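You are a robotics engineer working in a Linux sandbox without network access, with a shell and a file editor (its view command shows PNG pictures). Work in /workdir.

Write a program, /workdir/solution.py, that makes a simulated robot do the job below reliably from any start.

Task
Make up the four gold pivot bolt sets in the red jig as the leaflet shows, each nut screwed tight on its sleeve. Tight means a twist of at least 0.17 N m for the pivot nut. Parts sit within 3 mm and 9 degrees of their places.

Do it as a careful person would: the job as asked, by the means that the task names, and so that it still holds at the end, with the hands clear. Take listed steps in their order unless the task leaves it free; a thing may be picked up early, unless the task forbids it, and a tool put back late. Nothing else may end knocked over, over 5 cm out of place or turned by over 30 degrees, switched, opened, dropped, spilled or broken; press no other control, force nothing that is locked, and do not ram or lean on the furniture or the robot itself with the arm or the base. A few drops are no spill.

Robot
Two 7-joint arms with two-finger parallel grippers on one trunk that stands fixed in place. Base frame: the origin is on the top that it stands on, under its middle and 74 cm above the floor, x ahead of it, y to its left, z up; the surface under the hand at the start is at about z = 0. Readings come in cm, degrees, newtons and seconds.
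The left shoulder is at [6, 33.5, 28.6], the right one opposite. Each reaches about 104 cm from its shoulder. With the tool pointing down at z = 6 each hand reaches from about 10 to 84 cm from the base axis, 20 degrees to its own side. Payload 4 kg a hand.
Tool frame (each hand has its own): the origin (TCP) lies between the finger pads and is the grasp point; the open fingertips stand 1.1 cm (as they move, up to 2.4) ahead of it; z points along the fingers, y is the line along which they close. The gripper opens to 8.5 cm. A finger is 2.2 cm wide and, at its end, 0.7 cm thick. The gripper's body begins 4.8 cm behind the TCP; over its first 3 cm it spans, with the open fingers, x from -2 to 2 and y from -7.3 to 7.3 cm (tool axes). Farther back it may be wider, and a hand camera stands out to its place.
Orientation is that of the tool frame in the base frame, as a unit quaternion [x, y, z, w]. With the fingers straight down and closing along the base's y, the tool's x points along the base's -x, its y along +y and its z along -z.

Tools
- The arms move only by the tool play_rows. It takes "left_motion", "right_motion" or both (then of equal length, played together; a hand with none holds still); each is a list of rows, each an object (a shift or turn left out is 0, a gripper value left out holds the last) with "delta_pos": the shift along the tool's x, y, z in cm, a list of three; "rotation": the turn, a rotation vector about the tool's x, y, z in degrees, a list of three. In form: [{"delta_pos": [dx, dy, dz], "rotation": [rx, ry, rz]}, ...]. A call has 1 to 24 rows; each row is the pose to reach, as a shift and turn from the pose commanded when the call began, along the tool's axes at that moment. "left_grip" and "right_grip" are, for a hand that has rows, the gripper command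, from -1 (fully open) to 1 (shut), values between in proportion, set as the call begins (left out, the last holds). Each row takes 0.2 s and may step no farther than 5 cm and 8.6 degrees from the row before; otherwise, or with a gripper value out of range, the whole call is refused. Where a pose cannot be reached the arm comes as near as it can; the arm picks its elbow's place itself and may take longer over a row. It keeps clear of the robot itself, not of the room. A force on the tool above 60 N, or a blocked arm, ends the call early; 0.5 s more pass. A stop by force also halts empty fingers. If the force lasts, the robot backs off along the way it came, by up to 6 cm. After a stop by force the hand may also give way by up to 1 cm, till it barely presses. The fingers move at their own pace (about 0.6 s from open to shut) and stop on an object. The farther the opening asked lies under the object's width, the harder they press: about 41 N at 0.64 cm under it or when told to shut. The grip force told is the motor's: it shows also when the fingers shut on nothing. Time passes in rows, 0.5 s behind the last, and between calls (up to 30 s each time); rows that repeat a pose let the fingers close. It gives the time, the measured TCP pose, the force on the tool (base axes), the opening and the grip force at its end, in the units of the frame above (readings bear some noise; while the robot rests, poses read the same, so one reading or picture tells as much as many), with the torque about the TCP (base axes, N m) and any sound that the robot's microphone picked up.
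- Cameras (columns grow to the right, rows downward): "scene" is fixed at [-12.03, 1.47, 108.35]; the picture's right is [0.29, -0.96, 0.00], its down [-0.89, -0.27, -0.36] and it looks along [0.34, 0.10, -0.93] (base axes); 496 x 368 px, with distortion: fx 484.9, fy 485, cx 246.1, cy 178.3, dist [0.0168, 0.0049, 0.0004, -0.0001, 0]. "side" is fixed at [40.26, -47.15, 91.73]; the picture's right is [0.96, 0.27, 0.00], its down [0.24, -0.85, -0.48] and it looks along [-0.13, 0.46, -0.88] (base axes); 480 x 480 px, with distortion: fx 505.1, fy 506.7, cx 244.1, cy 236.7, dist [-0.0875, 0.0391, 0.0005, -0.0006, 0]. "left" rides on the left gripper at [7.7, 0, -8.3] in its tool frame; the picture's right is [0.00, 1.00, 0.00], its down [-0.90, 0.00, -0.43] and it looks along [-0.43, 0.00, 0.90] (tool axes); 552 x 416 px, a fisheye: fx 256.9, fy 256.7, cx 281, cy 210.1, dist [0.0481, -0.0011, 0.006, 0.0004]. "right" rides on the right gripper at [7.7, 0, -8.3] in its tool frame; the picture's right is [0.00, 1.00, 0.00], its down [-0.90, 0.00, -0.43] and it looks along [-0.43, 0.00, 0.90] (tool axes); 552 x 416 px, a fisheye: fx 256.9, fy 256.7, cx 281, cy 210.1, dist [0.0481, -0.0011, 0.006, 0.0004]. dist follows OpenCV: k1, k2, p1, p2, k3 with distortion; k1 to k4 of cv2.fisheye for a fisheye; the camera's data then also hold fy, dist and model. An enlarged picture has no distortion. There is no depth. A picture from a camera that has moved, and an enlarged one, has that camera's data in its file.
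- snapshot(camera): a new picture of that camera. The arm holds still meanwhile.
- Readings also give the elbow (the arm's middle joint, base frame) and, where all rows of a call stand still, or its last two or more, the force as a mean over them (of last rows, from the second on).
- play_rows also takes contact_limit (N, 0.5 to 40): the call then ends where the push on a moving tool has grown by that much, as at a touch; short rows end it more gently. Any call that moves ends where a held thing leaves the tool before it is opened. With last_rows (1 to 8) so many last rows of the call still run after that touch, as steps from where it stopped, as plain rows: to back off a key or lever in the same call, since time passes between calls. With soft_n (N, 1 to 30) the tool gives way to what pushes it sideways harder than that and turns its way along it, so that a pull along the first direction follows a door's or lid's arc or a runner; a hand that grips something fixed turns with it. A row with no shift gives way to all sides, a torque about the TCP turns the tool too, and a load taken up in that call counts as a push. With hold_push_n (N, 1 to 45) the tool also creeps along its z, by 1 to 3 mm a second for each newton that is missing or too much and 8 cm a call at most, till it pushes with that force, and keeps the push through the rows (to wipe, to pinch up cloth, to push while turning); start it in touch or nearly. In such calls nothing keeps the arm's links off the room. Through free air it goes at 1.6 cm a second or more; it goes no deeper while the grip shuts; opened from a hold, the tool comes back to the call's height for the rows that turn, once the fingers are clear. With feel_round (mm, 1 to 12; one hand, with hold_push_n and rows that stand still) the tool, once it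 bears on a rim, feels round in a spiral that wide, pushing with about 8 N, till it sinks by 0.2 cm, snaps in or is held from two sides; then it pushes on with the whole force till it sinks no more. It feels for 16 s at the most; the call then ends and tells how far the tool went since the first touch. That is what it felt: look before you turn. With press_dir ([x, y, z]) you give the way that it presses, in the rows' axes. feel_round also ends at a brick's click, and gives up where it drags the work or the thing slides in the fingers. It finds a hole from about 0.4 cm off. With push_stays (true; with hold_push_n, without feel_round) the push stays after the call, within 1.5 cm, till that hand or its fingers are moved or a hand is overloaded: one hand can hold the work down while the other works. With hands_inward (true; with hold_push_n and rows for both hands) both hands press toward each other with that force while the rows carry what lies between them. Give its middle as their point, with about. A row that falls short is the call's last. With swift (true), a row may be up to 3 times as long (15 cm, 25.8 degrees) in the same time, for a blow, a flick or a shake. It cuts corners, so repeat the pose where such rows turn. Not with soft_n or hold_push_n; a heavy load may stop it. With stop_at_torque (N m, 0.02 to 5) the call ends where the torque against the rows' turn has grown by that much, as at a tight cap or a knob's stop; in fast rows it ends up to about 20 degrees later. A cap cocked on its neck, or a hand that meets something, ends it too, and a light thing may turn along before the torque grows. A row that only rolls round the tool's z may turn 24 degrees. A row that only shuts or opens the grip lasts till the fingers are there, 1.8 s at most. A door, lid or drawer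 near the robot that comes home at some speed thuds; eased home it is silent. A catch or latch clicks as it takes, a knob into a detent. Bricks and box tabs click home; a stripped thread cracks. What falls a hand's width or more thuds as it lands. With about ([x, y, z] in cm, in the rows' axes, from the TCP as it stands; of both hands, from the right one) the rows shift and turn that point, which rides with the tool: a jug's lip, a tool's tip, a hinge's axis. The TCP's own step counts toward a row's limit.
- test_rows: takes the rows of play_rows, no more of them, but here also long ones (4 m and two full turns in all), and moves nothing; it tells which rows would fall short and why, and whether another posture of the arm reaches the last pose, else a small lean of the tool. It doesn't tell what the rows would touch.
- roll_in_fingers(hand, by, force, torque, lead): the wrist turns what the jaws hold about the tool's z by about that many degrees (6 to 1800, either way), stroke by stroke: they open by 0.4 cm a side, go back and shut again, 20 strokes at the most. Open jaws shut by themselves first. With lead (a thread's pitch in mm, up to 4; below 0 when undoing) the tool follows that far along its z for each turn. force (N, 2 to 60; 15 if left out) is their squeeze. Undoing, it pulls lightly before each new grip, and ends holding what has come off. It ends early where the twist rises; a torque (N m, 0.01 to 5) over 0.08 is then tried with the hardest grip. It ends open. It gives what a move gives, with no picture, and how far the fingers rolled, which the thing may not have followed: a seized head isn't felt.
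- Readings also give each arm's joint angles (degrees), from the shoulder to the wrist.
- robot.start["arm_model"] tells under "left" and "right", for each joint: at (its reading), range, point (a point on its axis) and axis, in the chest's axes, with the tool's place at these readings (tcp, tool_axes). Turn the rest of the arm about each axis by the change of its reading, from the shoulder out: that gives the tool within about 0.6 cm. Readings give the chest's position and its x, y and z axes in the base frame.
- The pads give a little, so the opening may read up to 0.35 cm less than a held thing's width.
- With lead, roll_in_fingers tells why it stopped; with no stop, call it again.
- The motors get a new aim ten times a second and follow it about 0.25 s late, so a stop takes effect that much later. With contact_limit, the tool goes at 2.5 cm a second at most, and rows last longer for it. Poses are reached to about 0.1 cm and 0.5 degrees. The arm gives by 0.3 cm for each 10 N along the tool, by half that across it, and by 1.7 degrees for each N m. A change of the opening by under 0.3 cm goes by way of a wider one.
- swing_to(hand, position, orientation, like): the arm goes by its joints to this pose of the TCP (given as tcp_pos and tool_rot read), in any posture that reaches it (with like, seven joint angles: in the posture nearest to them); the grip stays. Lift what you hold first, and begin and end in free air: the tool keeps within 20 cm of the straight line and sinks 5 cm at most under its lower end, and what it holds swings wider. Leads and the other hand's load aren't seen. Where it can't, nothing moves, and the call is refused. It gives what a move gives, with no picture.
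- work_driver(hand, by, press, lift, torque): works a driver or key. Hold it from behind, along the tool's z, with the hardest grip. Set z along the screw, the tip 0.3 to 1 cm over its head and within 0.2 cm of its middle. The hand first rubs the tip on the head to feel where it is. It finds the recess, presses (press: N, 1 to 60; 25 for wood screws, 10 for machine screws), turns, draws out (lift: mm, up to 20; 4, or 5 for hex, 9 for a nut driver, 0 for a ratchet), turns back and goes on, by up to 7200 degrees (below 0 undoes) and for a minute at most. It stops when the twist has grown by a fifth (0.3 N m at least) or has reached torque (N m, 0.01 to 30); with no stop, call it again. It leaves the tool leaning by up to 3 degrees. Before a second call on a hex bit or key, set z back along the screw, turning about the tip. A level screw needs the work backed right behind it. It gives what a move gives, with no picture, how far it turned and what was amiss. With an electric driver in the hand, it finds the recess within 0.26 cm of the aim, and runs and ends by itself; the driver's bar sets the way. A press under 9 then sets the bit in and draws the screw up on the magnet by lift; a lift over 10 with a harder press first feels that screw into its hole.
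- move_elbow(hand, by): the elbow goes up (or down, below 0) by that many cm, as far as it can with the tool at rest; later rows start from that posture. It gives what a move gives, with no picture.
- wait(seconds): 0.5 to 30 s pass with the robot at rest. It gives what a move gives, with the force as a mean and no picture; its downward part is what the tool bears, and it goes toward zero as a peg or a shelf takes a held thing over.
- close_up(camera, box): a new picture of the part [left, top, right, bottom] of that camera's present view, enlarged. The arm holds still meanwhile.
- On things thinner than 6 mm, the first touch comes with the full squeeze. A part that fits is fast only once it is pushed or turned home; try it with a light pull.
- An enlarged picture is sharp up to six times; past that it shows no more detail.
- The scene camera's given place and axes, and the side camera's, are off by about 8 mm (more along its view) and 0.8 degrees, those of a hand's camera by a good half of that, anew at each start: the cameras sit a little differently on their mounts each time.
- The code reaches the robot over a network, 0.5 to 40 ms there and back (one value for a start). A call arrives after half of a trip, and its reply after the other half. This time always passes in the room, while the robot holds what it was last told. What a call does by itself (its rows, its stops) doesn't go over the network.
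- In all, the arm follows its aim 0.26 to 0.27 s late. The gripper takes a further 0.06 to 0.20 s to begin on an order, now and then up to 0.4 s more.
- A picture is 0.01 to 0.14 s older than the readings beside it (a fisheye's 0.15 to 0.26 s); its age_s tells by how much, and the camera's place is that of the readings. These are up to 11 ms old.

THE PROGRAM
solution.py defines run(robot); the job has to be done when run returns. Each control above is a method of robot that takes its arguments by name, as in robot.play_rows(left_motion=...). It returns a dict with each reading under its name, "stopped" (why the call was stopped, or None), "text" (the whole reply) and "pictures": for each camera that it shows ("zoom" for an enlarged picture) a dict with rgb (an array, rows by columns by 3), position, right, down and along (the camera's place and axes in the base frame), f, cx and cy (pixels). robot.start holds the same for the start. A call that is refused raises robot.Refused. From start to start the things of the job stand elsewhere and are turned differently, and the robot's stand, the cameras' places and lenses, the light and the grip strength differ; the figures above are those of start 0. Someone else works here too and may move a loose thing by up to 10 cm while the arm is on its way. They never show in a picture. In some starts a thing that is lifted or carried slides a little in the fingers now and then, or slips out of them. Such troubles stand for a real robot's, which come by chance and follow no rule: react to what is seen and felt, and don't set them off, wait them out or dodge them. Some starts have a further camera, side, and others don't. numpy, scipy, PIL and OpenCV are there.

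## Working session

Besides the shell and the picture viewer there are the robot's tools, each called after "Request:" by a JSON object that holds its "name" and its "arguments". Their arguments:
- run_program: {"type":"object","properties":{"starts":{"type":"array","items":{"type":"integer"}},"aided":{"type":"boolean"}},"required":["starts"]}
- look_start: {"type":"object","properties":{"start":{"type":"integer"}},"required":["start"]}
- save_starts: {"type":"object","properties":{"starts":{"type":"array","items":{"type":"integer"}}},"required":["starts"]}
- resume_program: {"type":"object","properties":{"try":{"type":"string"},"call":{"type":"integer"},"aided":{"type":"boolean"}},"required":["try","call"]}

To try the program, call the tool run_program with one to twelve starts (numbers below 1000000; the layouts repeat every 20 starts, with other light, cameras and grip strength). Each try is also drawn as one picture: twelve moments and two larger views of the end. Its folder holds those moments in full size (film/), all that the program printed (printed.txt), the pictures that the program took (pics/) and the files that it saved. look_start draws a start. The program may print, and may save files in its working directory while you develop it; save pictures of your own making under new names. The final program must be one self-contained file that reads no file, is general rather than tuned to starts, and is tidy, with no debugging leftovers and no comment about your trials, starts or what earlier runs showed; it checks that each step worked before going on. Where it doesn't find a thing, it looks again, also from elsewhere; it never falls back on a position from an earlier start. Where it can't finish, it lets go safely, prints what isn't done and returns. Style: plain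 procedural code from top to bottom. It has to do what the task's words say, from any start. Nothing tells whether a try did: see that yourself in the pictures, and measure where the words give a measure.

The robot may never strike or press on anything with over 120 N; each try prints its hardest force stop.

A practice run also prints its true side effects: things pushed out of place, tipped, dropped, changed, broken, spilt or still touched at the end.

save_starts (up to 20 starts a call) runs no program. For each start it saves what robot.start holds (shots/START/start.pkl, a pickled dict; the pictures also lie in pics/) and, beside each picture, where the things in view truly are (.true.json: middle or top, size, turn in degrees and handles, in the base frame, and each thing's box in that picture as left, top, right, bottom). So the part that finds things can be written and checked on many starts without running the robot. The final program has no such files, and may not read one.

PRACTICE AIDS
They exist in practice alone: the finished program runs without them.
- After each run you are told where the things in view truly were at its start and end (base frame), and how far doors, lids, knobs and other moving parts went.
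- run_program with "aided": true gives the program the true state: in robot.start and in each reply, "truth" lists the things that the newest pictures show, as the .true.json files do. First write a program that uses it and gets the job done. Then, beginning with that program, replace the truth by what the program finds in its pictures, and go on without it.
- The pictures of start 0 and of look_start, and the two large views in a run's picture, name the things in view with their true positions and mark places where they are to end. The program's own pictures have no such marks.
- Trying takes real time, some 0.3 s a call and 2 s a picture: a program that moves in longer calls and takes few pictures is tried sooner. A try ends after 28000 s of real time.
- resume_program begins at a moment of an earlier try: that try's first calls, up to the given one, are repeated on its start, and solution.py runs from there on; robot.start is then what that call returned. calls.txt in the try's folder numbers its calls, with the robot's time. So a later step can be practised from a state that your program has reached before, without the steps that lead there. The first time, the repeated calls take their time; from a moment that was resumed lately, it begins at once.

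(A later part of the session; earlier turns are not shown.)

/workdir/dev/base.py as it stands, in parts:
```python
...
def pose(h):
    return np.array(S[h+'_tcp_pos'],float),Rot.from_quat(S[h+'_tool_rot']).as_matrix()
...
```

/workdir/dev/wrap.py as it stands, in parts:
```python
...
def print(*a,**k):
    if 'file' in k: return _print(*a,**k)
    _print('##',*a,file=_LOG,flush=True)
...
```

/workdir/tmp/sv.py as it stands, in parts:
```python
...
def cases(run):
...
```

```bash
cd /workdir && cat dev/src/60_plan.py dev/src/65_travel.py
```

```text
# ---------------------------------------------------------------- planning

def hand_balls(width):
    """A hand at some opening, as balls (x, y, z, radius) in its tool frame."""
    half, tip = width / 2, np.interp(width, [3, 6, FULL_OPENING], [FINGERTIP, 1.95, 1.1])
    knuckle = np.interp(width, [0, FULL_OPENING], [2.2, 5.4])
    finger = np.array([(-0.55, half + 0.3, tip - 0.6, 0.6), (0.55, half + 0.3, tip - 0.6, 0.6),
                       (0, half + 0.5, tip - 1.8, 1.2), (0, half + 0.8, tip - 3.3, 1.4),
                       (0, half + 1.2, tip - 4.8, 1.8), (0, knuckle, tip - 6.5, 2.1),
                       (0, knuckle / 2 + 2.2, -7, 2.3), (0, 4.2, -9.3, 2.5)])
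    camera = [(8.2, 0, -10, 2.5), (5.5, 0, -12, 1.8), (5, 2.5, -17, 2.6), (5, -2.5, -17, 2.6)]
    body = [(0, 0, -7.4, 2.6), (0, 0, -11.5, 4.2), (-4.6, 0, -11.2, 2.3), (0, 0, -WRIST_TO_TCP, 6)]
    return np.vstack([finger, finger * [1, -1, 1, 1], camera, body, [(0, 0, z, 4.9) for z in (-15, -19, -23, -27)]])


def part_balls(kind, held):
    """A held part as balls in the tool frame."""
    height, radius = KINDS[kind].height, KINDS[kind].radius
    small = min(height / 2, 0.65)
    middles = np.vstack([ring(radius - small, z, 6) for z in np.linspace(small, height - small, int(height / 2) + 1)])
    return np.c_[apply(held, middles), np.full(len(middles), small)]


def obstacles(job, hand, but=()):
    """Everything that a hand has to keep off, but for some parts."""
    other = HANDS[hand == "left"]
    parked = [block(shift(*PARK[other][:3]) @ shift(0, 0, 20), (0, 0, 22), 9),
              block(shift(*SHOULDER[other][:2], 55), (0, 0, 22), 6)]
    parts = [part for part in job.loose + sum(job.stacks, []) if not any(part is left_out for left_out in but)]
    return (job.walls + job.leaflet + job.racks + robot_blocks() + parked + jig_blocks(job)
            + [piece for part in parts for piece in part_blocks(part)])


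def clearances(poses, balls, blocks):
    """How far balls in the tool frame stay from each block and, last, from the table, at each of the tool's poses."""
    middles = np.array([apply(pose, balls[:, :3]) for pose in poses])
    table = (middles[..., 2] - balls[:, 3])[:, balls[:, 2] < -2].min(axis=1)
    return np.array([(distance(obstacle, middles) - balls[:, 3]).min(axis=1) for obstacle in blocks] + [table]).T


def ranked(job, hand, stances, part, but=()):
    """Those stances that a hand can come straight down to for a part, each with a cost, the cheapest first."""
    columns = [np.linspace(stance, at_height(stance, stance[2] + CLEAR_HEIGHT), 5) for stance in stances]
    margins = np.array([min(joint_margin(posture(hand, end)) for end in column[::4]) for column in columns])
    if not np.any(margins > 0):
        return []
    columns, margins = np.array(columns)[margins > 0], margins[margins > 0]
    gaps = clearances(map(tool_pose, np.vstack(columns)), hand_balls(KINDS[part.kind].width + SPARE_OPENING),
                      obstacles(job, hand, [part, *but])).reshape(len(columns), 5, -1).min(axis=1)
    options = [(8 * np.exp(-gap / 0.8).sum() + 2 * np.exp(-margin / 10) + abs(stance[4]) / 12
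                + abs(posture(hand, stance)[6] - present_posture(job, hand)[6]) / 250, stance)
               for stance, gap, margin in zip(columns[:, 0], gaps, margins) if gap.min() > 0.1]
    return sorted(options, key=lambda option: option[0])


def grasps(part):
    """The stances in which the fingers could take a part, closing across its axis."""
    if is_upright(part):
        pinch = apply(part.pose, [0, 0, KINDS[part.kind].pinch])
        yaws = bearing(part.pose[:, 0]) + np.arange(0, 360, 60 if part.kind == "nut" else 15)
        leans = (0, 12, -12, 24, -24, 36, -36)
    else:
        pinch = middle_of(part)
        yaws = bearing(part.pose[:, 2]) + np.array([0, 180])
        leans = (0, 15, -15, 32, -32, 45, -45, 58, -58)
    stances = []
    for lean in leans:
        lowest = FINGERTIP * np.cos(np.radians(lean)) + FINGER_HALF_WIDTH * np.sin(np.radians(abs(lean))) + 0.2
        for yaw in yaws:
            x, y, z = apply(tool_pose([*pinch, yaw, lean]), [0, 0, -PINCH_DEPTH])
            stances.append(np.array([x, y, max(z, lowest), yaw, lean]))
    return stances


def in_fingers(tool, part):
    """A part's pose in the frame of a tool that takes it. Where its ends are alike, the farther one is its foot."""
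    held = np.linalg.inv(tool) @ part.pose
    if held[2, 2] > 0 and "bolt" not in part.kind:
        held = held @ shift(0, 0, KINDS[part.kind].height) @ spin(180, 0, 0)
    return shift(0, -held[1, 3]) @ held


def standing_lean(held):
    """The tool's lean at which a held part is upright."""
    return np.degrees(np.arctan2(-held[0, 2], -held[2, 2]))


def standing(kind, held, place, yaw):
    """The stance near a yaw that stands a held part on a place; a bolt's corners go along that place's x."""
    lean = standing_lean(held)
    if "bolt" in kind:
        yaw -= wrap(bearing((tool_pose([0, 0, 0, yaw, lean]) @ held)[:, 0]) - bearing(place[:, 0]), 60)
    return np.r_[place[:3, 3] - (tool_pose([0, 0, 0, yaw, lean]) @ held)[:3, 3], yaw, lean]


def seat(job, hand, index):
    """Where the next part of a set belongs, as this hand reckons it."""
    below = sum(HEAD_HEIGHT if "bolt" in part.kind else KINDS[part.kind].height for part in job.stacks[index])
    return job.jig_for[hand] @ pocket(index) @ shift(0, 0, below)


def tip_height(index):
    return PLATE_TOP + KINDS[STEPS[0][index]].height


def release_place(job, hand, kind, index):
    """How far down the fingers bring a part: a nut to the bolt's tip, a washer as far as the hand can go."""
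    place = seat(job, hand, index)
    if kind == "nut":
        place[2, 3] = tip_height(index)
    if kind == "washer":
        place[2, 3] = max(COLLAR_TOP + 0.9, tip_height(index) - 6)
    return place


def stroke_start(hand, place):
    """The yaw from which a stroke about a place has the wrist's rest position in its middle."""
    return bearing(place[:3, 3] - SHOULDER[hand]) + 180 + STROKE / 2


def fittings(job, hand, part, held, index):
    """The ways to put a held part into its set, the best first."""
    place = release_place(job, hand, part.kind, index)
    yaws = np.arange(0, 360, 60 if "bolt" in part.kind else 15) if abs(standing_lean(held)) < 40 else []
    if part.kind == "nut":
        yaws = [stroke_start(hand, place)] if abs(standing_lean(held)) < 1.5 and abs(held[0, 3]) < 0.3 else []
    return ranked(job, hand, [standing(part.kind, held, place, yaw) for yaw in yaws], part, job.stacks[index])


def pick_options(job, parts, index):
    """The ways to take one of these parts for a set, the best first; best are those that need no second grip."""
    options = []
    for hand in HANDS:
        for part in parts:
            leans = []
            for cost, stance in ranked(job, hand, grasps(part), part):
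                leans.append(stance[4])
                if leans.count(stance[4]) <= 2:
                    held = in_fingers(tool_pose(stance), part)
                    onward = is_upright(part) and fittings(job, hand, part, held, index)
                    cost += onward[0][0] if onward else 20 if abs(standing_lean(held)) < MOST_LEAN else 50
                    options.append(SimpleNamespace(cost=cost + 0.8 * (hand != job.working), hand=hand, part=part,
                                                   stance=stance))
    return sorted(options, key=lambda option: option.cost)


def free_spots(job, hand):
    """Places on the bare table that both hands reach, the roomiest first."""
    spots = grid(np.arange(16, 47, 2.0), np.arange(-24, 25, 2.0), 0).reshape(-1, 3)
    room = np.min([distance(obstacle, spots) for obstacle in obstacles(job, hand)], axis=0)
    spans = np.array([np.linalg.norm(spots[:, :2] - SHOULDER[either][:2], axis=1) for either in HANDS])
    merit = np.minimum(room, 8) - 0.1 * np.abs(spans - 44).max(axis=0)
    return [shift(*spots[k]) for k in np.argsort(-merit)[:60] if room[k] > 3]


def placings(job, hand, part, spot):
    """The ways to stand a held part on a spot or, if the grip rules that out, to lay it ready for a better grip."""
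    lean = standing_lean(part.pose)
    if abs(lean) < MOST_LEAN:
        stances = [standing(part.kind, part.pose, spot @ spin(0, 0, yaw), yaw) for yaw in range(0, 360, 15)]
        return ranked(job, hand, stances, part)
    stances = []
    for yaw in range(0, 360, 30):
        stance = np.array([0, 0, 0, yaw, lean - 90 * np.sign(lean)])
        middle = apply(tool_pose(stance), middle_of(part))
        stance[:3] = spot[:3, 3] + [0, 0, KINDS[part.kind].radius] - middle
        laid = new_part(part.kind, tool_pose(stance) @ part.pose)
        better = [grasp for grasp in grasps(laid) if abs(standing_lean(in_fingers(tool_pose(grasp), laid))) < 50]
        if any(ranked(job, either, better, laid) for either in HANDS):
            stances.append(stance)
    return ranked(job, hand, stances, part)


def route(job, hand, end, balls):
    """The postures through which an arm can swing to a stance above the parts; None if no way is clear."""
    start, goal = present_posture(job, hand), posture(hand, end)
    blocks = obstacles(job, hand, sum(job.stacks, job.loose)) + [block(np.eye(4), (300, 300, CLEAR_HEIGHT - 2))]
    gaps = clearances([tool_in(hand, start), tool_in(hand, goal)], balls, blocks)
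    if joint_margin(goal) < 0 or gaps[1].min() < 0.1:
        return None
    needed = np.minimum(gaps.min(axis=0) / 2, np.minimum(gaps.min(axis=0) - 0.2, 3))
    ways = [[start, goal]]
    for z in max(end[2], job.aim[hand][2, 3]) + np.array([2, 10, 20]):
        for reach in (30, 38, 46):
            drawn_in = posture(hand, [SHOULDER[hand][0] + reach, SHOULDER[hand][1], z, 180, 0])
            first, last = (np.r_[angles[0], drawn_in[1:6], angles[6]] for angles in (start, goal))
            if joint_margin(drawn_in) > 0:
                ways += [[start, *vias, goal] for vias in ([first], [last], [(first + last) / 2], [first, last])]
    for way in sorted(ways, key=lambda way: (np.abs(np.diff(way, axis=0)).max(axis=1) + 15).sum()):
        legs = list(zip(way, way[1:]))
        passed = [tool_in(hand, angles) for leg in legs for angles in np.linspace(*leg, 20)]
        if np.all(clearances(passed, balls, blocks) > needed):
            return [stop for one, other in legs for stop in np.linspace(one, other, int(abs(other - one)[0] / 75) + 2)[1:]]
    return None


# ---------------------------------------------------------------- getting about

def carried_balls(job, hand):
    """A hand with what it holds; an empty hand may open and shut on its way."""
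    if job.held is None:
        return np.vstack([hand_balls(0), hand_balls(FULL_OPENING)])
    return np.vstack([hand_balls(opening(job, hand)), part_balls(job.held.kind, job.held.pose)])


def above(job, hand, stance):
    """The same stance, raised so that the hand with what it holds passes over every part."""
    balls = carried_balls(job, hand)
    lowest = (balls[:, :3] @ tool_pose(stance)[2, :3] - balls[:, 3]).min()
    return at_height(stance, max(stance[2], CLEAR_HEIGHT - lowest))


def rise(job, hand):
    """Go straight up till the hand is clear of the parts."""
    stance = present_stance(job, hand)
    if above(job, hand, stance)[2] > stance[2] + 0.4 and move(job, hand, above(job, hand, stance), settle=1):
        raise Setback(f"the {hand} hand was stopped on its way up")


def travel(job, hand, end):
    """Bring a hand to a stance above the parts by a clear way, and open it if empty. Returns whether it got there."""
    if job.working not in (None, hand):
        park(job, job.working)
    rise(job, hand)
    way = route(job, hand, end, carried_balls(job, hand))
    if way is None:
        log("  no way", hand, np.round(end, 1), round(joint_margin(posture(hand, end))))  # DEV
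        return False
    job.working = hand
    try:
        for angles in way:
            swing(job, hand, angles)
    except job.robot.Refused:
        return False
    set_grip(job, hand, FULL_OPENING if job.held is None else 0)
    return True


def can_reach(job, hand, stance):
    """Ask the robot whether its arm can go straight on to a stance."""
    rows = rows_for(job, hand, line(present_stance(job, hand), stance, 3))
    return f"{hand} hand would fall short" not in job.robot.test_rows(**rows)


def park(job, hand):
    """Take a hand up and out of the other one's way."""
    if not travel(job, hand, PARK[hand]):
        move(job, hand, at_height(present_stance(job, hand), PARK[hand][2]))
        swing(job, hand, posture(hand, PARK[hand]))
    job.working = None


def look_from(job, lookouts, height):
    """Wide views from lookouts given as x, y and yaw. Each is taken by the hand on its side, farther out if need be."""
    views = []
    for hand in sorted(HANDS, key=lambda hand: hand != job.working):
        for x, y, yaw in [lookout for lookout in lookouts if (lookout[1] > 0) == (hand == "left")]:
            stances = [(x + farther, y, height, yaw, 0) for farther in range(14)]
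            stances = [stance for stance in stances if joint_margin(posture(hand, stance)) > 0]
            if stances and travel(job, hand, stances[0]):
                views.append(snapshot(job, hand))
                views[-1].masks = colours(views[-1])
    return views


def calibrate(job, hand, views):
    """Look at the jig from several sides, to learn where it is for this hand and how the camera sits."""
    azimuth = bearing(job.jig[:3, 3] - SHOULDER[hand])
    views = [view for view in views if view.hand == hand]
    for lift in (0, 3):
        for x, y, z, turn in ((0, 6, 14, -125), (-2, 0, 24, -60), (0, -6, 14, -40), (0, 6, 14, 40),
                              (-2, 0, 24, 60), (0, -6, 14, 125)):
            stances = [[*apply(job.jig, [x + farther, y, z + lift]), azimuth + turn + 180, 0] for farther in (0, 4, 8)]
            if any(travel(job, hand, stance) for stance in stances):
                views.append(close_up(job, hand, [apply(job.jig, [0, y / 2, PLATE_TOP])], 11))
        if fit_jig(job, hand, views):
            job.jig_for[hand] = job.jig
            return
    raise Setback(f"the {hand} camera does not show the jig's pockets clearly")


def get_bearings(job):
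    """Find the jig, calibrate both cameras on it and map what stands round it."""
    for hand in HANDS:
        stance = present_stance(job, hand)
        move(job, hand, at_height(stance, max(stance[2], 36)))
        swing(job, hand, posture(hand, PARK[hand]))
    lookouts = [(30, -55, 180), (42, -30, 180), (22, -6, 180), (30, -12, -90), (36, -35, -90),
                (36, 35, 90), (42, 30, 180), (22, 6, 180), (30, 12, 90)]
    views = []
    for height in (34, 42):
        views += look_from(job, lookouts, height)
        job.jig = find_jig(views)
        if job.jig is not None:
            break
    else:
        raise Setback("the red jig is not to be seen")
    for hand in sorted(HANDS, key=lambda hand: hand != job.working):
        calibrate(job, hand, views)
    for view in views:
        view.pose = view.told @ nudge(job.mount[view.hand])
    find_room(job, views)


def survey(job):
    """Look over the whole table for loose parts, each time from somewhat different lookouts."""
    x, y = ((31, 0), (37, -7), (26, 4))[job.surveys % 3]
    job.surveys += 1
    lookouts = [(x + ahead, side * aside, 180) for ahead, aside in ((11, 30 + y), (-9, 8)) for side in (1, -1)]
    lookouts += [(x, at, 90 * np.sign(at)) for at in sorted(job.jig[1, 3] + y + np.arange(-45, 46, 15), key=abs)]
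    job.loose = []
    parts = find_parts(job, look_from(job, lookouts, 27))
    wanted = [step[index] for index, stack in enumerate(job.stacks) for step in STEPS[len(stack):]]
    for part in parts:
        disproved = sum(miss.kind == part.kind and np.linalg.norm(middle_of(part) - middle_of(miss)) < 1 for miss in job.misses)
        if part.kind in wanted and disproved < 2:
            wanted.remove(part.kind)
            job.loose.append(part)
    _surveyed(job, parts, wanted)  # DEV
```

```bash
cd /workdir && cat dev/src/70_steps.py; cat dev/wrap.py dev/lib.py dev/build dev/ev dev/ed.py dev/show; cat tmp/sv.py
```

```text
# ---------------------------------------------------------------- handling the parts

def locate(job, hand, part):
    """Look closely at a loose part below the hand and correct its pose."""
    view = close_up(job, hand, ends_of(part), 4)
    alike = [kind for kind in KINDS if kind == part.kind or "bolt" in kind and "bolt" in part.kind]
    twist = 30 * ("bolt" in part.kind or part.kind == "nut")
    leeway = (1.2, 1.2, 0, 0, 0, 0, twist) if is_upright(part) else (1.2, 1.2, 0, 0, 0, 15, 0)
    turns = [0] if is_upright(part) else range(-15, 16, 5)
    seen = fit_part(view, [new_part(kind, about(middle_of(part), spin(0, 0, turn)) @ part.pose)
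                           for kind in alike for turn in turns], leeway)
    if seen.score < GOOD_FIT or seen.kind != part.kind:
        job.misses.append(part)
        raise Setback(f"the {part.kind} is not where it was seen")
    part.pose = seen.pose


def go_above(job, options):
    """Bring a hand over the first grasp that it can get to."""
    for option in options[:25]:
        hand, stance = option.hand, option.stance
        if travel(job, hand, above(job, hand, stance + [0, 0, 6, 0, 0])) and can_reach(job, hand, stance):
            log("  option", hand, option.part.kind, stance.round(1), round(option.cost, 1))  # DEV
            return option
    raise Setback("no hand can get at the part")


def is_gripping(job, hand, kind):
    widest = 2 * KINDS[kind].radius if kind == "nut" else KINDS[kind].width
    return KINDS[kind].width - 0.35 < opening(job, hand) < widest + 0.2


def close_on(job, hand, part, stance):
    """Come down over a part and shut the fingers on it. For one that lies flat they first feel for the ground."""
    set_grip(job, hand, KINDS[part.kind].width + SPARE_OPENING)
    near = max(stance[2] + 1, ends_of(part)[:, 2].max() + FINGERTIP + 1.5)
    if near < present_stance(job, hand)[2]:
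        move(job, hand, at_height(stance, near), step=1.5)
    move(job, hand, stance, step=0.5, settle=1, contact_limit=6)
    if present_stance(job, hand)[2] > stance[2] + 0.3:
        raise Setback(f"the fingers met something on their way down to the {part.kind}")
    if middle_of(part)[2] < 0.5:
        move(job, hand, stance - [0, 0, 0.7, 0, 0], step=0.05, contact_limit=3)
        move(job, hand, present_stance(job, hand) + [0, 0, 0.1, 0, 0])
    tool = measured(job, hand)
    set_grip(job, hand, 0)
    if not is_gripping(job, hand, part.kind):
        raise Setback(f"the fingers did not close on the {part.kind}")
    return in_fingers(tool, part)


def pick(job, kind, index):
    """Take a loose part of this kind, for choice the one last put down. Returns the hand that holds it."""
    parts = [part for part in job.loose if part.kind == kind]
    if not parts:
        raise Setback(f"no loose {kind} is in sight")
    option = go_above(job, pick_options(job, parts, index))
    part, looked = option.part, None
    for _ in range(4):
        if option.hand == looked:
            break
        looked = option.hand
        locate(job, looked, part)
        option = go_above(job, pick_options(job, [part], index))
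    job.held = new_part(kind, close_on(job, option.hand, part, option.stance))
    job.loose = [other for other in job.loose if other is not part]
    if move(job, option.hand, option.stance + [0, 0, 2, 0, 0], step=0.7):
        raise Setback(f"the {kind} did not come up")
    return option.hand


def held_part(job, hand):
    """The part in the fingers, in the base frame."""
    return new_part(job.held.kind, measured(job, hand) @ job.held.pose)


def check_hold(job, hand):
    """Look closely at the part in the fingers, which may have slid, and correct its pose. Returns if it was seen."""
    tool, part = measured(job, hand), held_part(job, hand)
    if not is_gripping(job, hand, part.kind):
        raise Setback(f"the {part.kind} has left the fingers")
    view = close_up(job, hand, [*ends_of(part), part.pose[:3, 3] - [0, 0, 2]], 2.7)
    covers, twist = finger_corners(tool, opening(job, hand)), 12 * ("bolt" in part.kind)
    seen = fit_part(view, [part], (0.15, 0.05, 0.01, 0, 0.1, 0, twist), tool, covers)
    if seen.score < 0.85:
        pinch, height = apply(tool, [0, 0, PINCH_DEPTH]), KINDS[part.kind].height
        guesses = [new_part(part.kind, about(pinch, spin(*tilt * tool[:3, 1])) @ shift(0, 0, -drop) @ part.pose)
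                   for drop in np.arange(-0.4, min(height / 2, 2.5), 0.4) for tilt in range(-24, 25, 6)]
        slid = fit_part(view, guesses, (0.6, 0.05, 0.1, 0, 3, 0, twist), tool, covers)
        seen = slid if slid.score > seen.score + 0.1 else seen
    if seen.score > GOOD_FIT:
        job.held.pose = np.linalg.inv(tool) @ seen.pose
    return seen.score > GOOD_FIT


def let_go(job, hand):
    """Open the fingers a little and rise straight up."""
    set_grip(job, hand, opening(job, hand) + SPARE_OPENING * (job.readings[hand + "_grip_force"] > 5))
    job.held = None
    rise(job, hand)


def set_down(job, hand):
    """Put the held part on a free spot, where it can be taken afresh."""
    part = job.held
    rise(job, hand)
    check_hold(job, hand)
    for spot in free_spots(job, hand):
        for cost, stance in placings(job, hand, part, spot)[:2]:
            if travel(job, hand, above(job, hand, stance)) and can_reach(job, hand, stance):
                log("  placing", stance.round(1), round(cost, 1))  # DEV
                move(job, hand, stance + [0, 0, 3, 0, 0], step=1.5)
                move(job, hand, stance - [0, 0, 1, 0, 0], step=0.2, contact_limit=4)
                put = held_part(job, hand)
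                put.pose[2, 3] -= min(apply(put.pose, solid)[:, 2].min() for solid in put.shape.solids)
                job.loose.append(put)
                let_go(job, hand)
                return
    raise Setback(f"there is no free spot for the {part.kind}")


def lower(job, hand, stance, place, mouth):
    """Bring the held part down past the height of a mouth, feeling for it if need be. Returns whether it went in."""
    kind, hang = job.held.kind, stance[2] - place[2, 3]
    move(job, hand, at_height(stance, present_stance(job, hand)[2]), step=1.5, settle=1)
    if present_stance(job, hand)[2] > mouth + hang + 3:
        move(job, hand, at_height(stance, mouth + hang + 2), step=1.5, settle=1)
    end = stance[2] - {"washer": 0, "nut": 0.7}.get(kind, 0.2)
    move(job, hand, at_height(stance, end), step=0.15 if kind == "nut" else 0.3, contact_limit=4)
    short = held_part(job, hand).pose[2, 3] - place[2, 3]
    log("  short by", round(short, 2))  # DEV
    if kind != "nut" and 0.3 < short < mouth - place[2, 3] + 0.3 and is_gripping(job, hand, kind):
        follow(job, hand, [job.aim[hand]] * 3, press_dir=(-job.aim[hand][2, :3]).tolist(), hold_push_n=8, feel_round=3)
        move(job, hand, at_height(present_stance(job, hand), end), step=0.3, contact_limit=4)
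        short = held_part(job, hand).pose[2, 3] - place[2, 3]
        log("  now short by", round(short, 2))  # DEV
    return -0.45 < short < (0.1 if kind == "nut" else 0.4) and is_gripping(job, hand, kind)


def bring_in(job, hand, index):
    """Put the held part into its pocket or over its bolt. Returns False if it has to be gripped afresh."""
    part = job.held
    place = release_place(job, hand, part.kind, index)
    for _ in range(2):
        if opening(job, hand) > KINDS[part.kind].width + 0.15:
            return False
        for cost, stance in fittings(job, hand, part, part.pose, index)[:6]:
            if travel(job, hand, above(job, hand, stance)) and can_reach(job, hand, stance):
                log("  fitting", stance.round(1), round(cost, 1))  # DEV
                break
        else:
            return False
        if not check_hold(job, hand) or not fittings(job, hand, part, part.pose, index):
            return False
        mouth = tip_height(index) if job.stacks[index] else COLLAR_TOP
        if lower(job, hand, standing(part.kind, part.pose, place, stance[3]), place, mouth):
            return True
    return False


def fetch(job, kind, index):
    """Bring a loose part to its set, changing the grip on the way if need be. Returns the hand that holds it."""
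    for _ in range(5):
        hand = pick(job, kind, index)
        if bring_in(job, hand, index):
            return hand
        set_down(job, hand)
    raise Setback(f"the {kind} does not go into place")


def tighten(job, hand):
    """Turn a seated nut on by single degrees until it takes the tightening torque."""
    for _ in range(12):
        follow(job, hand, [job.aim[hand] @ spin(0, 0, 1)] * 4)
        if job.readings[hand + "_wrist_torque"][2] > TIGHTENING_TORQUE:
            return
    raise Setback("the nut does not take the torque")


def screw_down(job, hand, index, free_thread):
    """Run the gripped nut down its bolt, stroke by stroke and slowly after the free thread, and tighten it."""
    job.held = None
    axis = apply(np.linalg.inv(job.aim[hand]), [*seat(job, hand, index)[:2, 3], tip_height(index)])
    free_turn = 360 * max(free_thread, 0) / THREAD_PITCH
    for turned in np.arange(0, free_turn + 1080, STROKE):
        quick = np.clip(free_turn - turned, 0, STROKE)
        turns = np.r_[np.arange(0, quick, 22.5 if turned else 8), np.arange(quick, STROKE, 1.5), STROKE][1:]
        onward = [job.aim[hand] @ about(axis, nudge([0, 0, turn * THREAD_PITCH / 360, 0, 0, turn])) for turn in turns]
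        if follow(job, hand, onward, stop_at_torque=0.1):
            log("  turned", turned, free_turn)  # DEV
            tighten(job, hand)
            return
        set_grip(job, hand, HEX_FLATS + 1.2)
        back = [job.aim[hand] @ about(axis, spin(0, 0, -turn)) for turn in np.linspace(0, STROKE, 9)[1:]]
        follow(job, hand, back)
        set_grip(job, hand, 0)
        if not is_gripping(job, hand, "nut"):
            raise Setback("the nut is no longer between the fingers")
    raise Setback("the nut does not come to a stop")


def look_into_set(job, hand, kind, index):
    """The next part of a set as seen from above, whether or not it is right down; None if it is not there."""
    part = new_part(kind, seat(job, hand, index))
    top = tip_height(index) if job.stacks[index] else COLLAR_TOP
    view = close_up(job, hand, [*ends_of(part), [*part.pose[:2, 3], top]], 3)
    covers = finger_corners(measured(job, hand), opening(job, hand))
    if kind == "washer":
        covers.append(np.vstack([ring(0.85, COLLAR_TOP + 0.4), ring(0.85, top)]) + [*part.pose[:2, 3], 0])
    guesses = [new_part(kind, shift(0, 0, gap) @ part.pose) for gap in np.arange(0, top - part.pose[2, 3] + 0.1, 0.3)]
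    for guess in guesses:
        guess.shape.bores = []
    twist = 30 * (kind == "nut" or "bolt" in kind)
    for tried in (guesses[:1], guesses):
        seen = fit_part(view, tried, (0.05, 0.05, 0.01, 0, 0, 0, twist), covers=covers)
        if seen.score > GOOD_FIT + 0.08:
            return seen
    return None


def find_in_set(job, kind, index):
    """Look for the next part of a set from two sides. Returns the hand above it and the part, or None for that."""
    place = job.jig @ pocket(index)
    hand = min(HANDS, key=lambda hand: abs(np.linalg.norm(place[:2, 3] - SHOULDER[hand][:2]) - 45))
    for turn in (120, 30):
        stance = np.r_[place[:2, 3], tip_height(index) + 7, stroke_start(hand, place) - turn, 0]
        seen = travel(job, hand, stance) and look_into_set(job, hand, kind, index)
        if seen:
            return hand, seen
    return hand, None


def height_over_seat(job, hand, part, index):
    return part.pose[2, 3] - seat(job, hand, index)[2, 3]


def empty_hand(job):
    """Put down whatever is still held and take the hand up."""
    hand = job.working
    if job.held is not None and is_gripping(job, hand, job.held.kind):
        set_down(job, hand)
    elif hand is not None:
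        let_go(job, hand)


def try_adding(job, kind, index, after_setback):
    """Put the next part into a set. After a setback, first see what has become of it and of the loose parts."""
    hand = seen = None
    if after_setback:
        empty_hand(job)
        hand, seen = find_in_set(job, kind, index)
        if not seen:
            survey(job)
    if seen and kind == "nut":
        yaw = stroke_start(hand, seen.pose)
        yaw -= wrap(yaw - bearing(seen.pose[:, 0]), 60)
        height = seen.pose[2, 3] + KINDS[kind].pinch + PINCH_DEPTH
        stance = np.r_[seat(job, hand, index)[:2, 3], height, yaw, 0]
        move(job, hand, at_height(stance, present_stance(job, hand)[2]))
        close_on(job, hand, seen, stance)
        screw_down(job, hand, index, height_over_seat(job, hand, seen, index) - 0.3)
    elif seen and height_over_seat(job, hand, seen, index) < 0.4:
        return
    else:
        job.loose += [seen] if seen else []
        hand = fetch(job, kind, index)
        if kind == "nut":
            screw_down(job, hand, index, FREE_THREAD)
    let_go(job, hand)
    seen = look_into_set(job, hand, kind, index)
    if not seen or height_over_seat(job, hand, seen, index) > 0.4:
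        raise Setback(f"the {kind} is not to be seen in its place")


def add_part(job, kind, index):
    """Put the next part into a set, trying again after setbacks."""
    for attempt in range(5):
        try:
            log("=====", kind, index)  # DEV
            try_adding(job, kind, index, attempt > 0)
            job.stacks[index].append(new_part(kind, seat(job, job.working, index)))
            return
        except Setback as setback:
            print(f"Set {index + 1}: {setback}.")
    empty_hand(job)


def run(robot):
    job = SimpleNamespace(robot=robot, readings=dict(robot.start), mount={hand: np.zeros(6) for hand in HANDS},
                          working=None, held=None, jig=None, jig_for={}, walls=[], leaflet=[], racks=[], tape=None,
                          loose=[], stacks=[[], [], [], []], misses=[], surveys=0)
    job.aim = {hand: measured(job, hand) for hand in HANDS}
    job.lens = {hand: as_view(job, hand, robot.start["pictures"][hand]) for hand in HANDS}
    get_bearings(job)
    survey(job)
    for done, step in enumerate(STEPS):
        for index, kind in enumerate(step):
            if len(job.stacks[index]) == done:
                add_part(job, kind, index)
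    park(job, job.working)
    print("done", [len(stack) for stack in job.stacks])


# ======== development wrapper
import pickle as _pk, time as _tm, traceback as _tb, sys as _sys
_LOG=open('log.txt','w'); _SH=[]; _N=[0,0]; _TR={}
def log(*a): print(*a,file=_LOG,flush=True)
_print=print
def print(*a,**k):
    if 'file' in k: return _print(*a,**k)
    _print('##',*a,file=_LOG,flush=True)
def _flush():
    if _SH:
        _pk.dump(_SH,open(f'shots{_N[1]}.pkl','wb')); _N[1]+=1; _SH.clear()
class _Proxy:
    def __init__(s,r): s._r=r; s.start=r.start; s.Refused=r.Refused; s.last=dict(r.start); s.npic=0
    def __getattr__(s,name):
        f=getattr(s._r,name)
        def call(**k):
            fr=_sys._getframe(1); st=[]
            while fr and fr.f_code.co_name!='run': st.append(fr.f_code.co_name); fr=fr.f_back
            st='/'.join([x for x in st if x not in('play','follow','move','close_up','snapshot','<listcomp>','<genexpr>')][:2][::-1])
            try: r=f(**k)
            except s.Refused as e: log('REFUSED',name,st,e); raise
            _N[0]+=1
            if name in('snapshot','close_up'):
                p=dict(list(r['pictures'].values())[0]); h=k['camera']
                p['png']=cv2.imencode('.png',np.asarray(p.pop('rgb')))[1]
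                p.update(tag=st,hand=h,truth=r.get('truth'),call=_N[0],readings={a:b for a,b in s.last.items() if a.startswith(('left_','right_'))})
                _TR['truth']=r.get('truth')
                _SH.append(p); log(_N[0],st,'pic',s.npic); s.npic+=1
                if len(_SH)>=30:_flush()
            elif name=='test_rows':
                log(_N[0],st,'test',{a:b for a,b in r.items() if a not in('text','pictures','truth','stopped')})
            else:
                s.last.update(r)
                h=k.get('hand') or ('left' if 'left_motion' in k else 'right')
                o={a:(len(b) if 'motion' in a else round(b,2) if isinstance(b,float) else b) for a,b in k.items()}
                extra=[l[:110] for l in r['text'].split('\n') if not l.startswith(('left_','right_','chest','time')) and 'joints allow' not in l]
                T=shift(0,0); T[:3,:3]=Rotation.from_quat(r[h+'_tool_rot']).as_matrix()
                log(_N[0],st,h[0].upper(),'' if name=='play_rows' else name,' '.join(f"{a.replace(h+'_','')[:7]}={b}" for a,b in o.items()),'t',r.get('time'),r[h+'_tcp_pos'],'yl %.1f %.1f'%yaw_and_lean(T),'F',r[h+'_wrist_force'],'Tz',r[h+'_wrist_torque'][2],'w',r[h+'_gripper_width'],'g',r[h+'_grip_force'],'q',[round(a) for a in r[h+'_joint angles']],*extra)
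            return r
        return call
def _drawn(view,px,found,tag):
    im=np.ascontiguousarray(view.rgb.astype(np.uint8)[...,::-1])
    for u in px: cv2.circle(im,tuple((u*16).round().astype(int).tolist()),16,(0,255,0),-1,cv2.LINE_AA,4)
    _TR['n']=_TR.get('n',0)+1
    cv2.putText(im,f"{_N[0]} {tag}",(3,25),0,.9,(255,255,0),2); cv2.imwrite(f"fit_{_N[0]:04d}_{_TR['n']:03d}.jpg",im,[1,80])
def _versus_truth(kind,pose):
    T=[t for t in _TR.get('truth') or [] if t['name'].replace('pivot ','')==kind]
    if not T: return
    m=apply(pose,[0,0,KINDS[kind].height/2]); t=min(T,key=lambda t:np.linalg.norm(m-t['centre']))
    log('    truth err',(m-t['centre']).round(2),'yaw',round(wrap(bearing(pose[:,0])-t.get('yaw',0)-30,60),1) if 'bolt' in kind or kind=='nut' else '', {a:b for a,b in t.items() if a in('size','tilt')})
def _surveyed(job,parts,wanted):
    log('SURVEY missing',wanted,[f"{p.kind} {middle_of(p).round(1)} {'' if is_upright(p) else 'LYING '}{p.score:.2f}{'' if any(p is q for q in job.loose) else ' UNUSED'}" for p in parts])
np.set_printoptions(suppress=True,linewidth=200)
_run=run
def run(robot):
    t=_tm.time()
    try: _run(_Proxy(robot))
    except Exception: log(_tb.format_exc()); raise
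    finally: _flush(); log('real',round(_tm.time()-t),'cpu',round(_tm.process_time()))
import sys,glob; sys.path[:0]=['/workdir/dev','/workdir/tmp']
from mont import load,mont
from truth import truth
import types
S=types.ModuleType('S'); S.log=print
exec(compile(''.join(open(f).read() for f in sorted(glob.glob('/workdir/dev/src/*.py'))),'/workdir/tmp/all.py','exec'),S.__dict__)
open('/workdir/tmp/all.py','w').write(''.join(open(f).read() for f in sorted(glob.glob('/workdir/dev/src/*.py'))))
globals().update({k:v for k,v in S.__dict__.items() if not k.startswith('__')})
np.set_printoptions(suppress=True,linewidth=200,precision=3)
def blank(): return SimpleNamespace(mount={h:np.zeros(6) for h in HANDS})

DR=[]
def _drawn(view,px,found,tag):
    im=np.ascontiguousarray(view.rgb.astype(np.uint8))
    for u in px: cv2.circle(im,tuple((u*16).round().astype(int).tolist()),16,(0,255,0),-1,cv2.LINE_AA,4)
    cv2.putText(im,tag,(3,25),0,.9,(0,255,255),2); DR.append(im)
S._drawn=_drawn
#!/bin/bash
cd /workdir
if [ "$1" = final ]; then cat dev/src/*.py | grep -v '# DEV$' > solution.py; else cat dev/src/*.py $1 dev/wrap.py > solution.py; fi
python3 -m py_compile solution.py; date
#!/bin/bash
# events of a run batch
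for d in /workdir/runs/$1_*; do echo == $(basename $d); grep -n -E "^##|thud|left the tool|REFUSED|no way|fall short|placing|Traceback|Error|crack|blocked|^real" $d/log.txt | sed -E 's/(positio|like|orienta)=\[[^]]*\] ?//g; s/ yl .*q \[[^]]*\]//; s/; the commanded pose.*now[^)]*\)?//' | awk -F: '{k=$2 $3; if(k!=p) print; p=k}' | cut -c1-${2:-170}; done
import glob
def sub(a,b):
    fs=[f for f in glob.glob('/workdir/dev/src/*.py') if a in open(f).read()]
    assert len(fs)==1 and open(fs[0]).read().count(a)==1,(fs,a)
    s=open(fs[0]).read(); open(fs[0],'w').write(s.replace(a,b))
def func(name,new):
    """replace a whole top-level function (new may be '')"""
    import re
    for f in glob.glob('/workdir/dev/src/*.py'):
        s=open(f).read(); m=re.search(r'^def '+name+r'\(.*?(?=^\S|\Z)',s,re.S|re.M)
        if m:
            open(f,'w').write(s[:m.start()]+(new.strip('\n')+('\n' if name=='run' else '\n\n\n') if new else '')+s[m.end():]); return
    raise KeyError(name)
#!/usr/bin/env python3
# show cols size files...
import sys,glob; sys.path.insert(0,'/workdir/dev')
from mont import *
F=[f for g in sys.argv[3:] for f in sorted(glob.glob(g))]
mont([cv2.imread(f)[...,::-1] for f in F],int(sys.argv[1]),int(sys.argv[2]))
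from t2 import *
import os
np.set_printoptions(legacy='1.25')
def cases(run):
    f=f'/workdir/tmp/cache_{run}.pkl'
    if not os.path.exists(f):
        P=[]
        for g in sorted(glob.glob(f'/workdir/runs/{run}/shots*.pkl'),key=lambda s:(len(s),s)): P+=pickle.load(open(g,'rb'))
        for p in P:
            if 'get_bearings' in p['tag']: p['rgb']=cv2.imdecode(p['png'],1)
        job=blank(); B=[p for p in P if 'get_bearings' in p['tag']]; V=[as_view(job,p['hand'],p) for p in B]
        W=[v for v in V if v.fisheye is not None]
        for v in W: v.masks=colours(v)
        job.jig=find_jig(W)
        for h in HANDS: assert fit_jig(job,h,[v for v in V if v.hand==h])
        G=[];last=False
        for p in P:
            p.pop('rgb',None)
            s='survey/look' in p['tag']
            if s and (not last or p['call']-G[-1][-1]['call']>25): G.append([])
            if s: G[-1].append(p)
            last=s
        pickle.dump((job.__dict__,[p for p in B if p.get('model')=='fisheye'],G),open(f,'wb'))
    d,B,G=pickle.load(open(f,'rb')); job=SimpleNamespace(**d)
    def views(g):
        W=[as_view(job,p['hand'],dict(p,rgb=cv2.imdecode(p['png'],1))) for p in g]
        for v in W: v.masks=colours(v)
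        return W
    find_room(job,views(B))
    for g in G:
        T=[]
        for p in g:
            for t in p['truth'] or []:
                if not any(o['name']==t['name'] and np.linalg.norm(np.subtract(o['centre'],t['centre']))<.5 for o in T): T.append(t)
        if not T: T=truth(int(run.split('start')[1])%20)
        job.stacks=[[] for _ in range(4)]; L=[]
        for t in T:
            t['kind']=t['name'].replace('pivot ','')
            k=[k for k in range(4) if np.linalg.norm((job.jig@pocket(k))[:2,3]-t['centre'][:2])<.6]
            if k: job.stacks[k[0]].append(new_part(t['kind'],shift(*t['centre'])@shift(0,0,-KINDS[t['kind']].height/2)))
            else: L.append(t)
        yield job,views(g),L
        if not g[0]['truth']: break
def crop(v,c,r=30):
    u=project(v,c).round().astype(int); pad=lambda a:np.pad(a,((r,r),(r,r),(0,0)))[u[1]:u[1]+2*r,u[0]:u[0]+2*r]
    m=np.dstack([v.patches['gold'],v.patches['dark'],v.patches['white']])*255
    return np.vstack([pad(v.rgb),pad(m)]).astype(np.uint8)
if __name__=='__main__':
    S.log=lambda *a:0; ims=[];tags=[]; N=int(os.environ.get('N',3))
    for run in sys.argv[1:]:
        for n,(job,W,L) in zip(range(N),cases(run)):
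            t0=time.time(); parts=find_parts(job,W); out=[]; low=1;md=0
            for p in parts:
                m=middle_of(p); t=min(L,key=lambda t:np.linalg.norm(m-t['centre'])) if L else dict(centre=np.zeros(3),kind=''); d=np.linalg.norm(m-t['centre'])
                if t['kind']==p.kind and d<1: t['hit']=1; low=min(low,p.score); md=max(md,d)
                else: out.append(('FALSE',p.kind+('' if is_upright(p) else ' lying'),m.round(1),round(p.score,2)))
            out+=[('MISS',t['kind'],np.array(t['centre']),'') for t in L if 'hit' not in t]
            print(run,n,len(L),f'low {low:.2f} err {md:.1f} {time.time()-t0:.0f}s',*[' '.join(map(str,o)) for o in out],sep=' | ')
            for o in out:
                key=run[-3:]+o[0][0]+o[1][:5]+str(o[2][:2].round())
                if key in tags: continue
                vs=sorted([v for v in W if in_sight(v,o[2])],key=lambda v:np.linalg.norm(v.pose[:3,3]-o[2]))[:4]
                if vs: ims.append(np.hstack([crop(v,o[2]) for v in (vs*4)[:4]])); tags.append(key)
    if ims: mont(ims[:16],4,480,tags=tags)
```

```bash
cd /workdir && cat tmp/t2.py | head -30; cat dev/mont.py; cat tmp/truth.py; cat tmp/cl.py; ls runs; du -sh runs; df -h . | tail -1
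```

```text
import sys; sys.path.insert(0,'/workdir/dev')
from lib import *
import time,pickle
def prep(run,n=None):
    P=load(run)[:n]; job=blank()
    V=[as_view(job,p['hand'],p) for p in P]
    W=[v for v in V if v.fisheye is not None]
    for v in W: v.masks=colours(v)
    job.jig=find_jig(W)
    for h in HANDS: assert fit_jig(job,h,[v for v in V if v.hand==h])
    for v in V: v.pose=v.told@nudge(job.mount[v.hand])
    return job,W
if __name__=='__main__':
  ims=[]
  for run in sys.argv[1:]:
    job,W=prep(run)
    G=apply(job.jig,grid(np.arange(50,-40,-.2),np.arange(70,-70,-.2),0))
    seen=votes(W,'seen',G)+1e-3
    im=np.dstack([votes(W,'gold',G)/seen,votes(W,'table',G)/seen*.6,votes(W,'white',G)/seen])
    ims.append((im*255).astype(np.uint8))
  mont(ims,2,700)
import sys,pickle,glob,numpy as np,cv2
def load(run):
    out=[]
    for f in sorted(glob.glob(f'/workdir/runs/{run}*/shots*.pkl'),key=lambda s:(len(s),s)): out+=pickle.load(open(f,'rb'))
    for p in out:
        if "png" in p: p["rgb"]=cv2.imdecode(p.pop("png"),1)
    return out
def mont(ims,cols=4,size=480,name='/workdir/tmp/a.png',tags=None):
    rows=(len(ims)+cols-1)//cols
    hh=max(int(im.shape[0]*size/max(im.shape[:2]))+1 for im in ims)
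    M=np.zeros((rows*hh,cols*size,3),np.uint8)
    for i,im in enumerate(ims):
        if im.ndim==2: im=np.dstack([im]*3)
        k=size/max(im.shape[:2]); im=cv2.resize(im,(int(im.shape[1]*k),int(im.shape[0]*k)),interpolation=cv2.INTER_AREA if k<1 else cv2.INTER_CUBIC)
        im=np.ascontiguousarray(im)
        if tags: cv2.putText(im,str(tags[i]),(3,14),0,.5,(0,255,0),1)
        M[i//cols*hh:i//cols*hh+im.shape[0],i%cols*size:i%cols*size+im.shape[1]]=im
    cv2.imwrite(name,M[...,::-1])
if __name__=='__main__':
    P=load(sys.argv[1]); idx=list(eval(sys.argv[2]))
    mont([P[i]['rgb'] for i in idx],int(sys.argv[3]),int(sys.argv[4]),tags=[f"{i} {P[i]['tag']}" for i in idx])
import json,glob
def truth(s):
    out=[]
    for f in glob.glob(f'/workdir/shots/{s}/pics/*.true.json'):
        for t in json.load(open(f))['things']:
            if not any(o['name']==t['name'] and o['centre']==t['centre'] for o in out): out.append(t)
    return sorted(out,key=lambda t:t['name'])
if __name__=='__main__':
    import numpy as np,cv2
    M=np.full((4*330,5*420,3),255,np.uint8)
    for s in range(20):
        T=truth(s)
        print(s,len(T),' '.join(f"{''.join(w[0] for w in t['name'].split())}({t['centre'][0]:.0f},{t['centre'][1]:.0f})" for t in T))
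        P=np.array([t['centre'][:2] for t in T if 'washer' not in t['name']])
        D=np.linalg.norm(P[:,None]-P[None],axis=2)+np.eye(len(P))*99
        print('   mind',D.min().round(1), set((t['name'],tuple(t['size']),tuple(t['foot_top_z'])) for t in T) if s<3 else '')
from sv import *
def closeups(run,tag):
    job,_,_=next(cases(run))
    L=open(f'/workdir/runs/{run}/log.txt').read().split('\n'); kinds={}
    for i,l in enumerate(L):
        if ' pic ' in l and L[i+1].startswith('  fit'): kinds[int(l.split()[0])]=L[i+1].split('[')[0][6:-1]
    for g in sorted(glob.glob(f'/workdir/runs/{run}/shots*.pkl'),key=lambda s:(len(s),s)):
        for p in pickle.load(open(g,'rb')):
            if tag in p['tag']:
                p['kind']=kinds.get(p['call']); p['job']=job; p['run']=run; yield p
def view_of(p): return as_view(p['job'],p['hand'],dict(p,rgb=cv2.imdecode(p['png'],1)))
def tool_of(p): return measured(SimpleNamespace(readings=p['readings']),p['hand'])
RUNS=['010_start%d'%s for s in (21,23,24,26,27,28)]
S.log=lambda *a:0; S._versus_truth=lambda *a:0
002_start0
003_start0
004_start0
005_start0
006_start0
007_start0
008_start16
008_start18
008_start5
008_start9
009_start20
009_start22
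009_start25
009_start36
010_start21
010_start23
010_start24
010_start26
010_start27
010_start28
1.2G	runs
/dev/vda        252G  2.9G   79G   4% /
```

```bash
cd /workdir/tmp && cat > v1.py <<'E'
from sv import *
S.log=lambda *a:0
job,W,L=next(cases('010_start21'))
print(len(W),[ (t['kind'],t['centre']) for t in L])
ims=[v.rgb[:240].astype(np.uint8) for v in W]
while len(ims)%3: ims.append(ims[0]*0)
cv2.imwrite('a.png',np.vstack([np.hstack(ims[k:k+3]) for k in range(0,len(ims),3)])[...,::-1])
print([v.pose[:3,3].round() for v in W])
E
python3 v1.py
```

```text
11 [('long bolt', [20.6, 8.6, 4.5]), ('washer', [35.9, -24.6, 2.8]), ('black sleeve', [20.0, 48.4, 3.2]), ('short bolt', [27.5, 22.0, 3.3]), ('washer', [35.7, -30.0, 2.8]), ('white sleeve', [35.4, -15.9, 1.9]), ('short bolt', [21.0, -0.3, 3.3]), ('washer', [35.5, -35.4, 2.8]), ('white sleeve', [10.9, -16.0, 1.9]), ('long bolt', [9.4, 15.7, 4.5]), ('washer', [35.3, -40.8, 2.8]), ('black sleeve', [45.8, 27.8, 3.2]), ('nut', [12.1, 8.6, 0.7]), ('nut', [51.7, -43.0, 0.7]), ('nut', [40.9, 2.2, 0.7]), ('nut', [22.3, -19.0, 0.7])]
[array([49., 30., 36.]), array([33.,  8., 36.]), array([31., -6., 36.]), array([33.,  9., 36.]), array([38., 24., 36.]), array([35., 39., 36.]), array([ 50., -30.,  35.]), array([34., -8., 35.]), array([32., -6., 35.]), array([ 38., -21.,  35.]), array([ 36., -36.,  35.])]
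```

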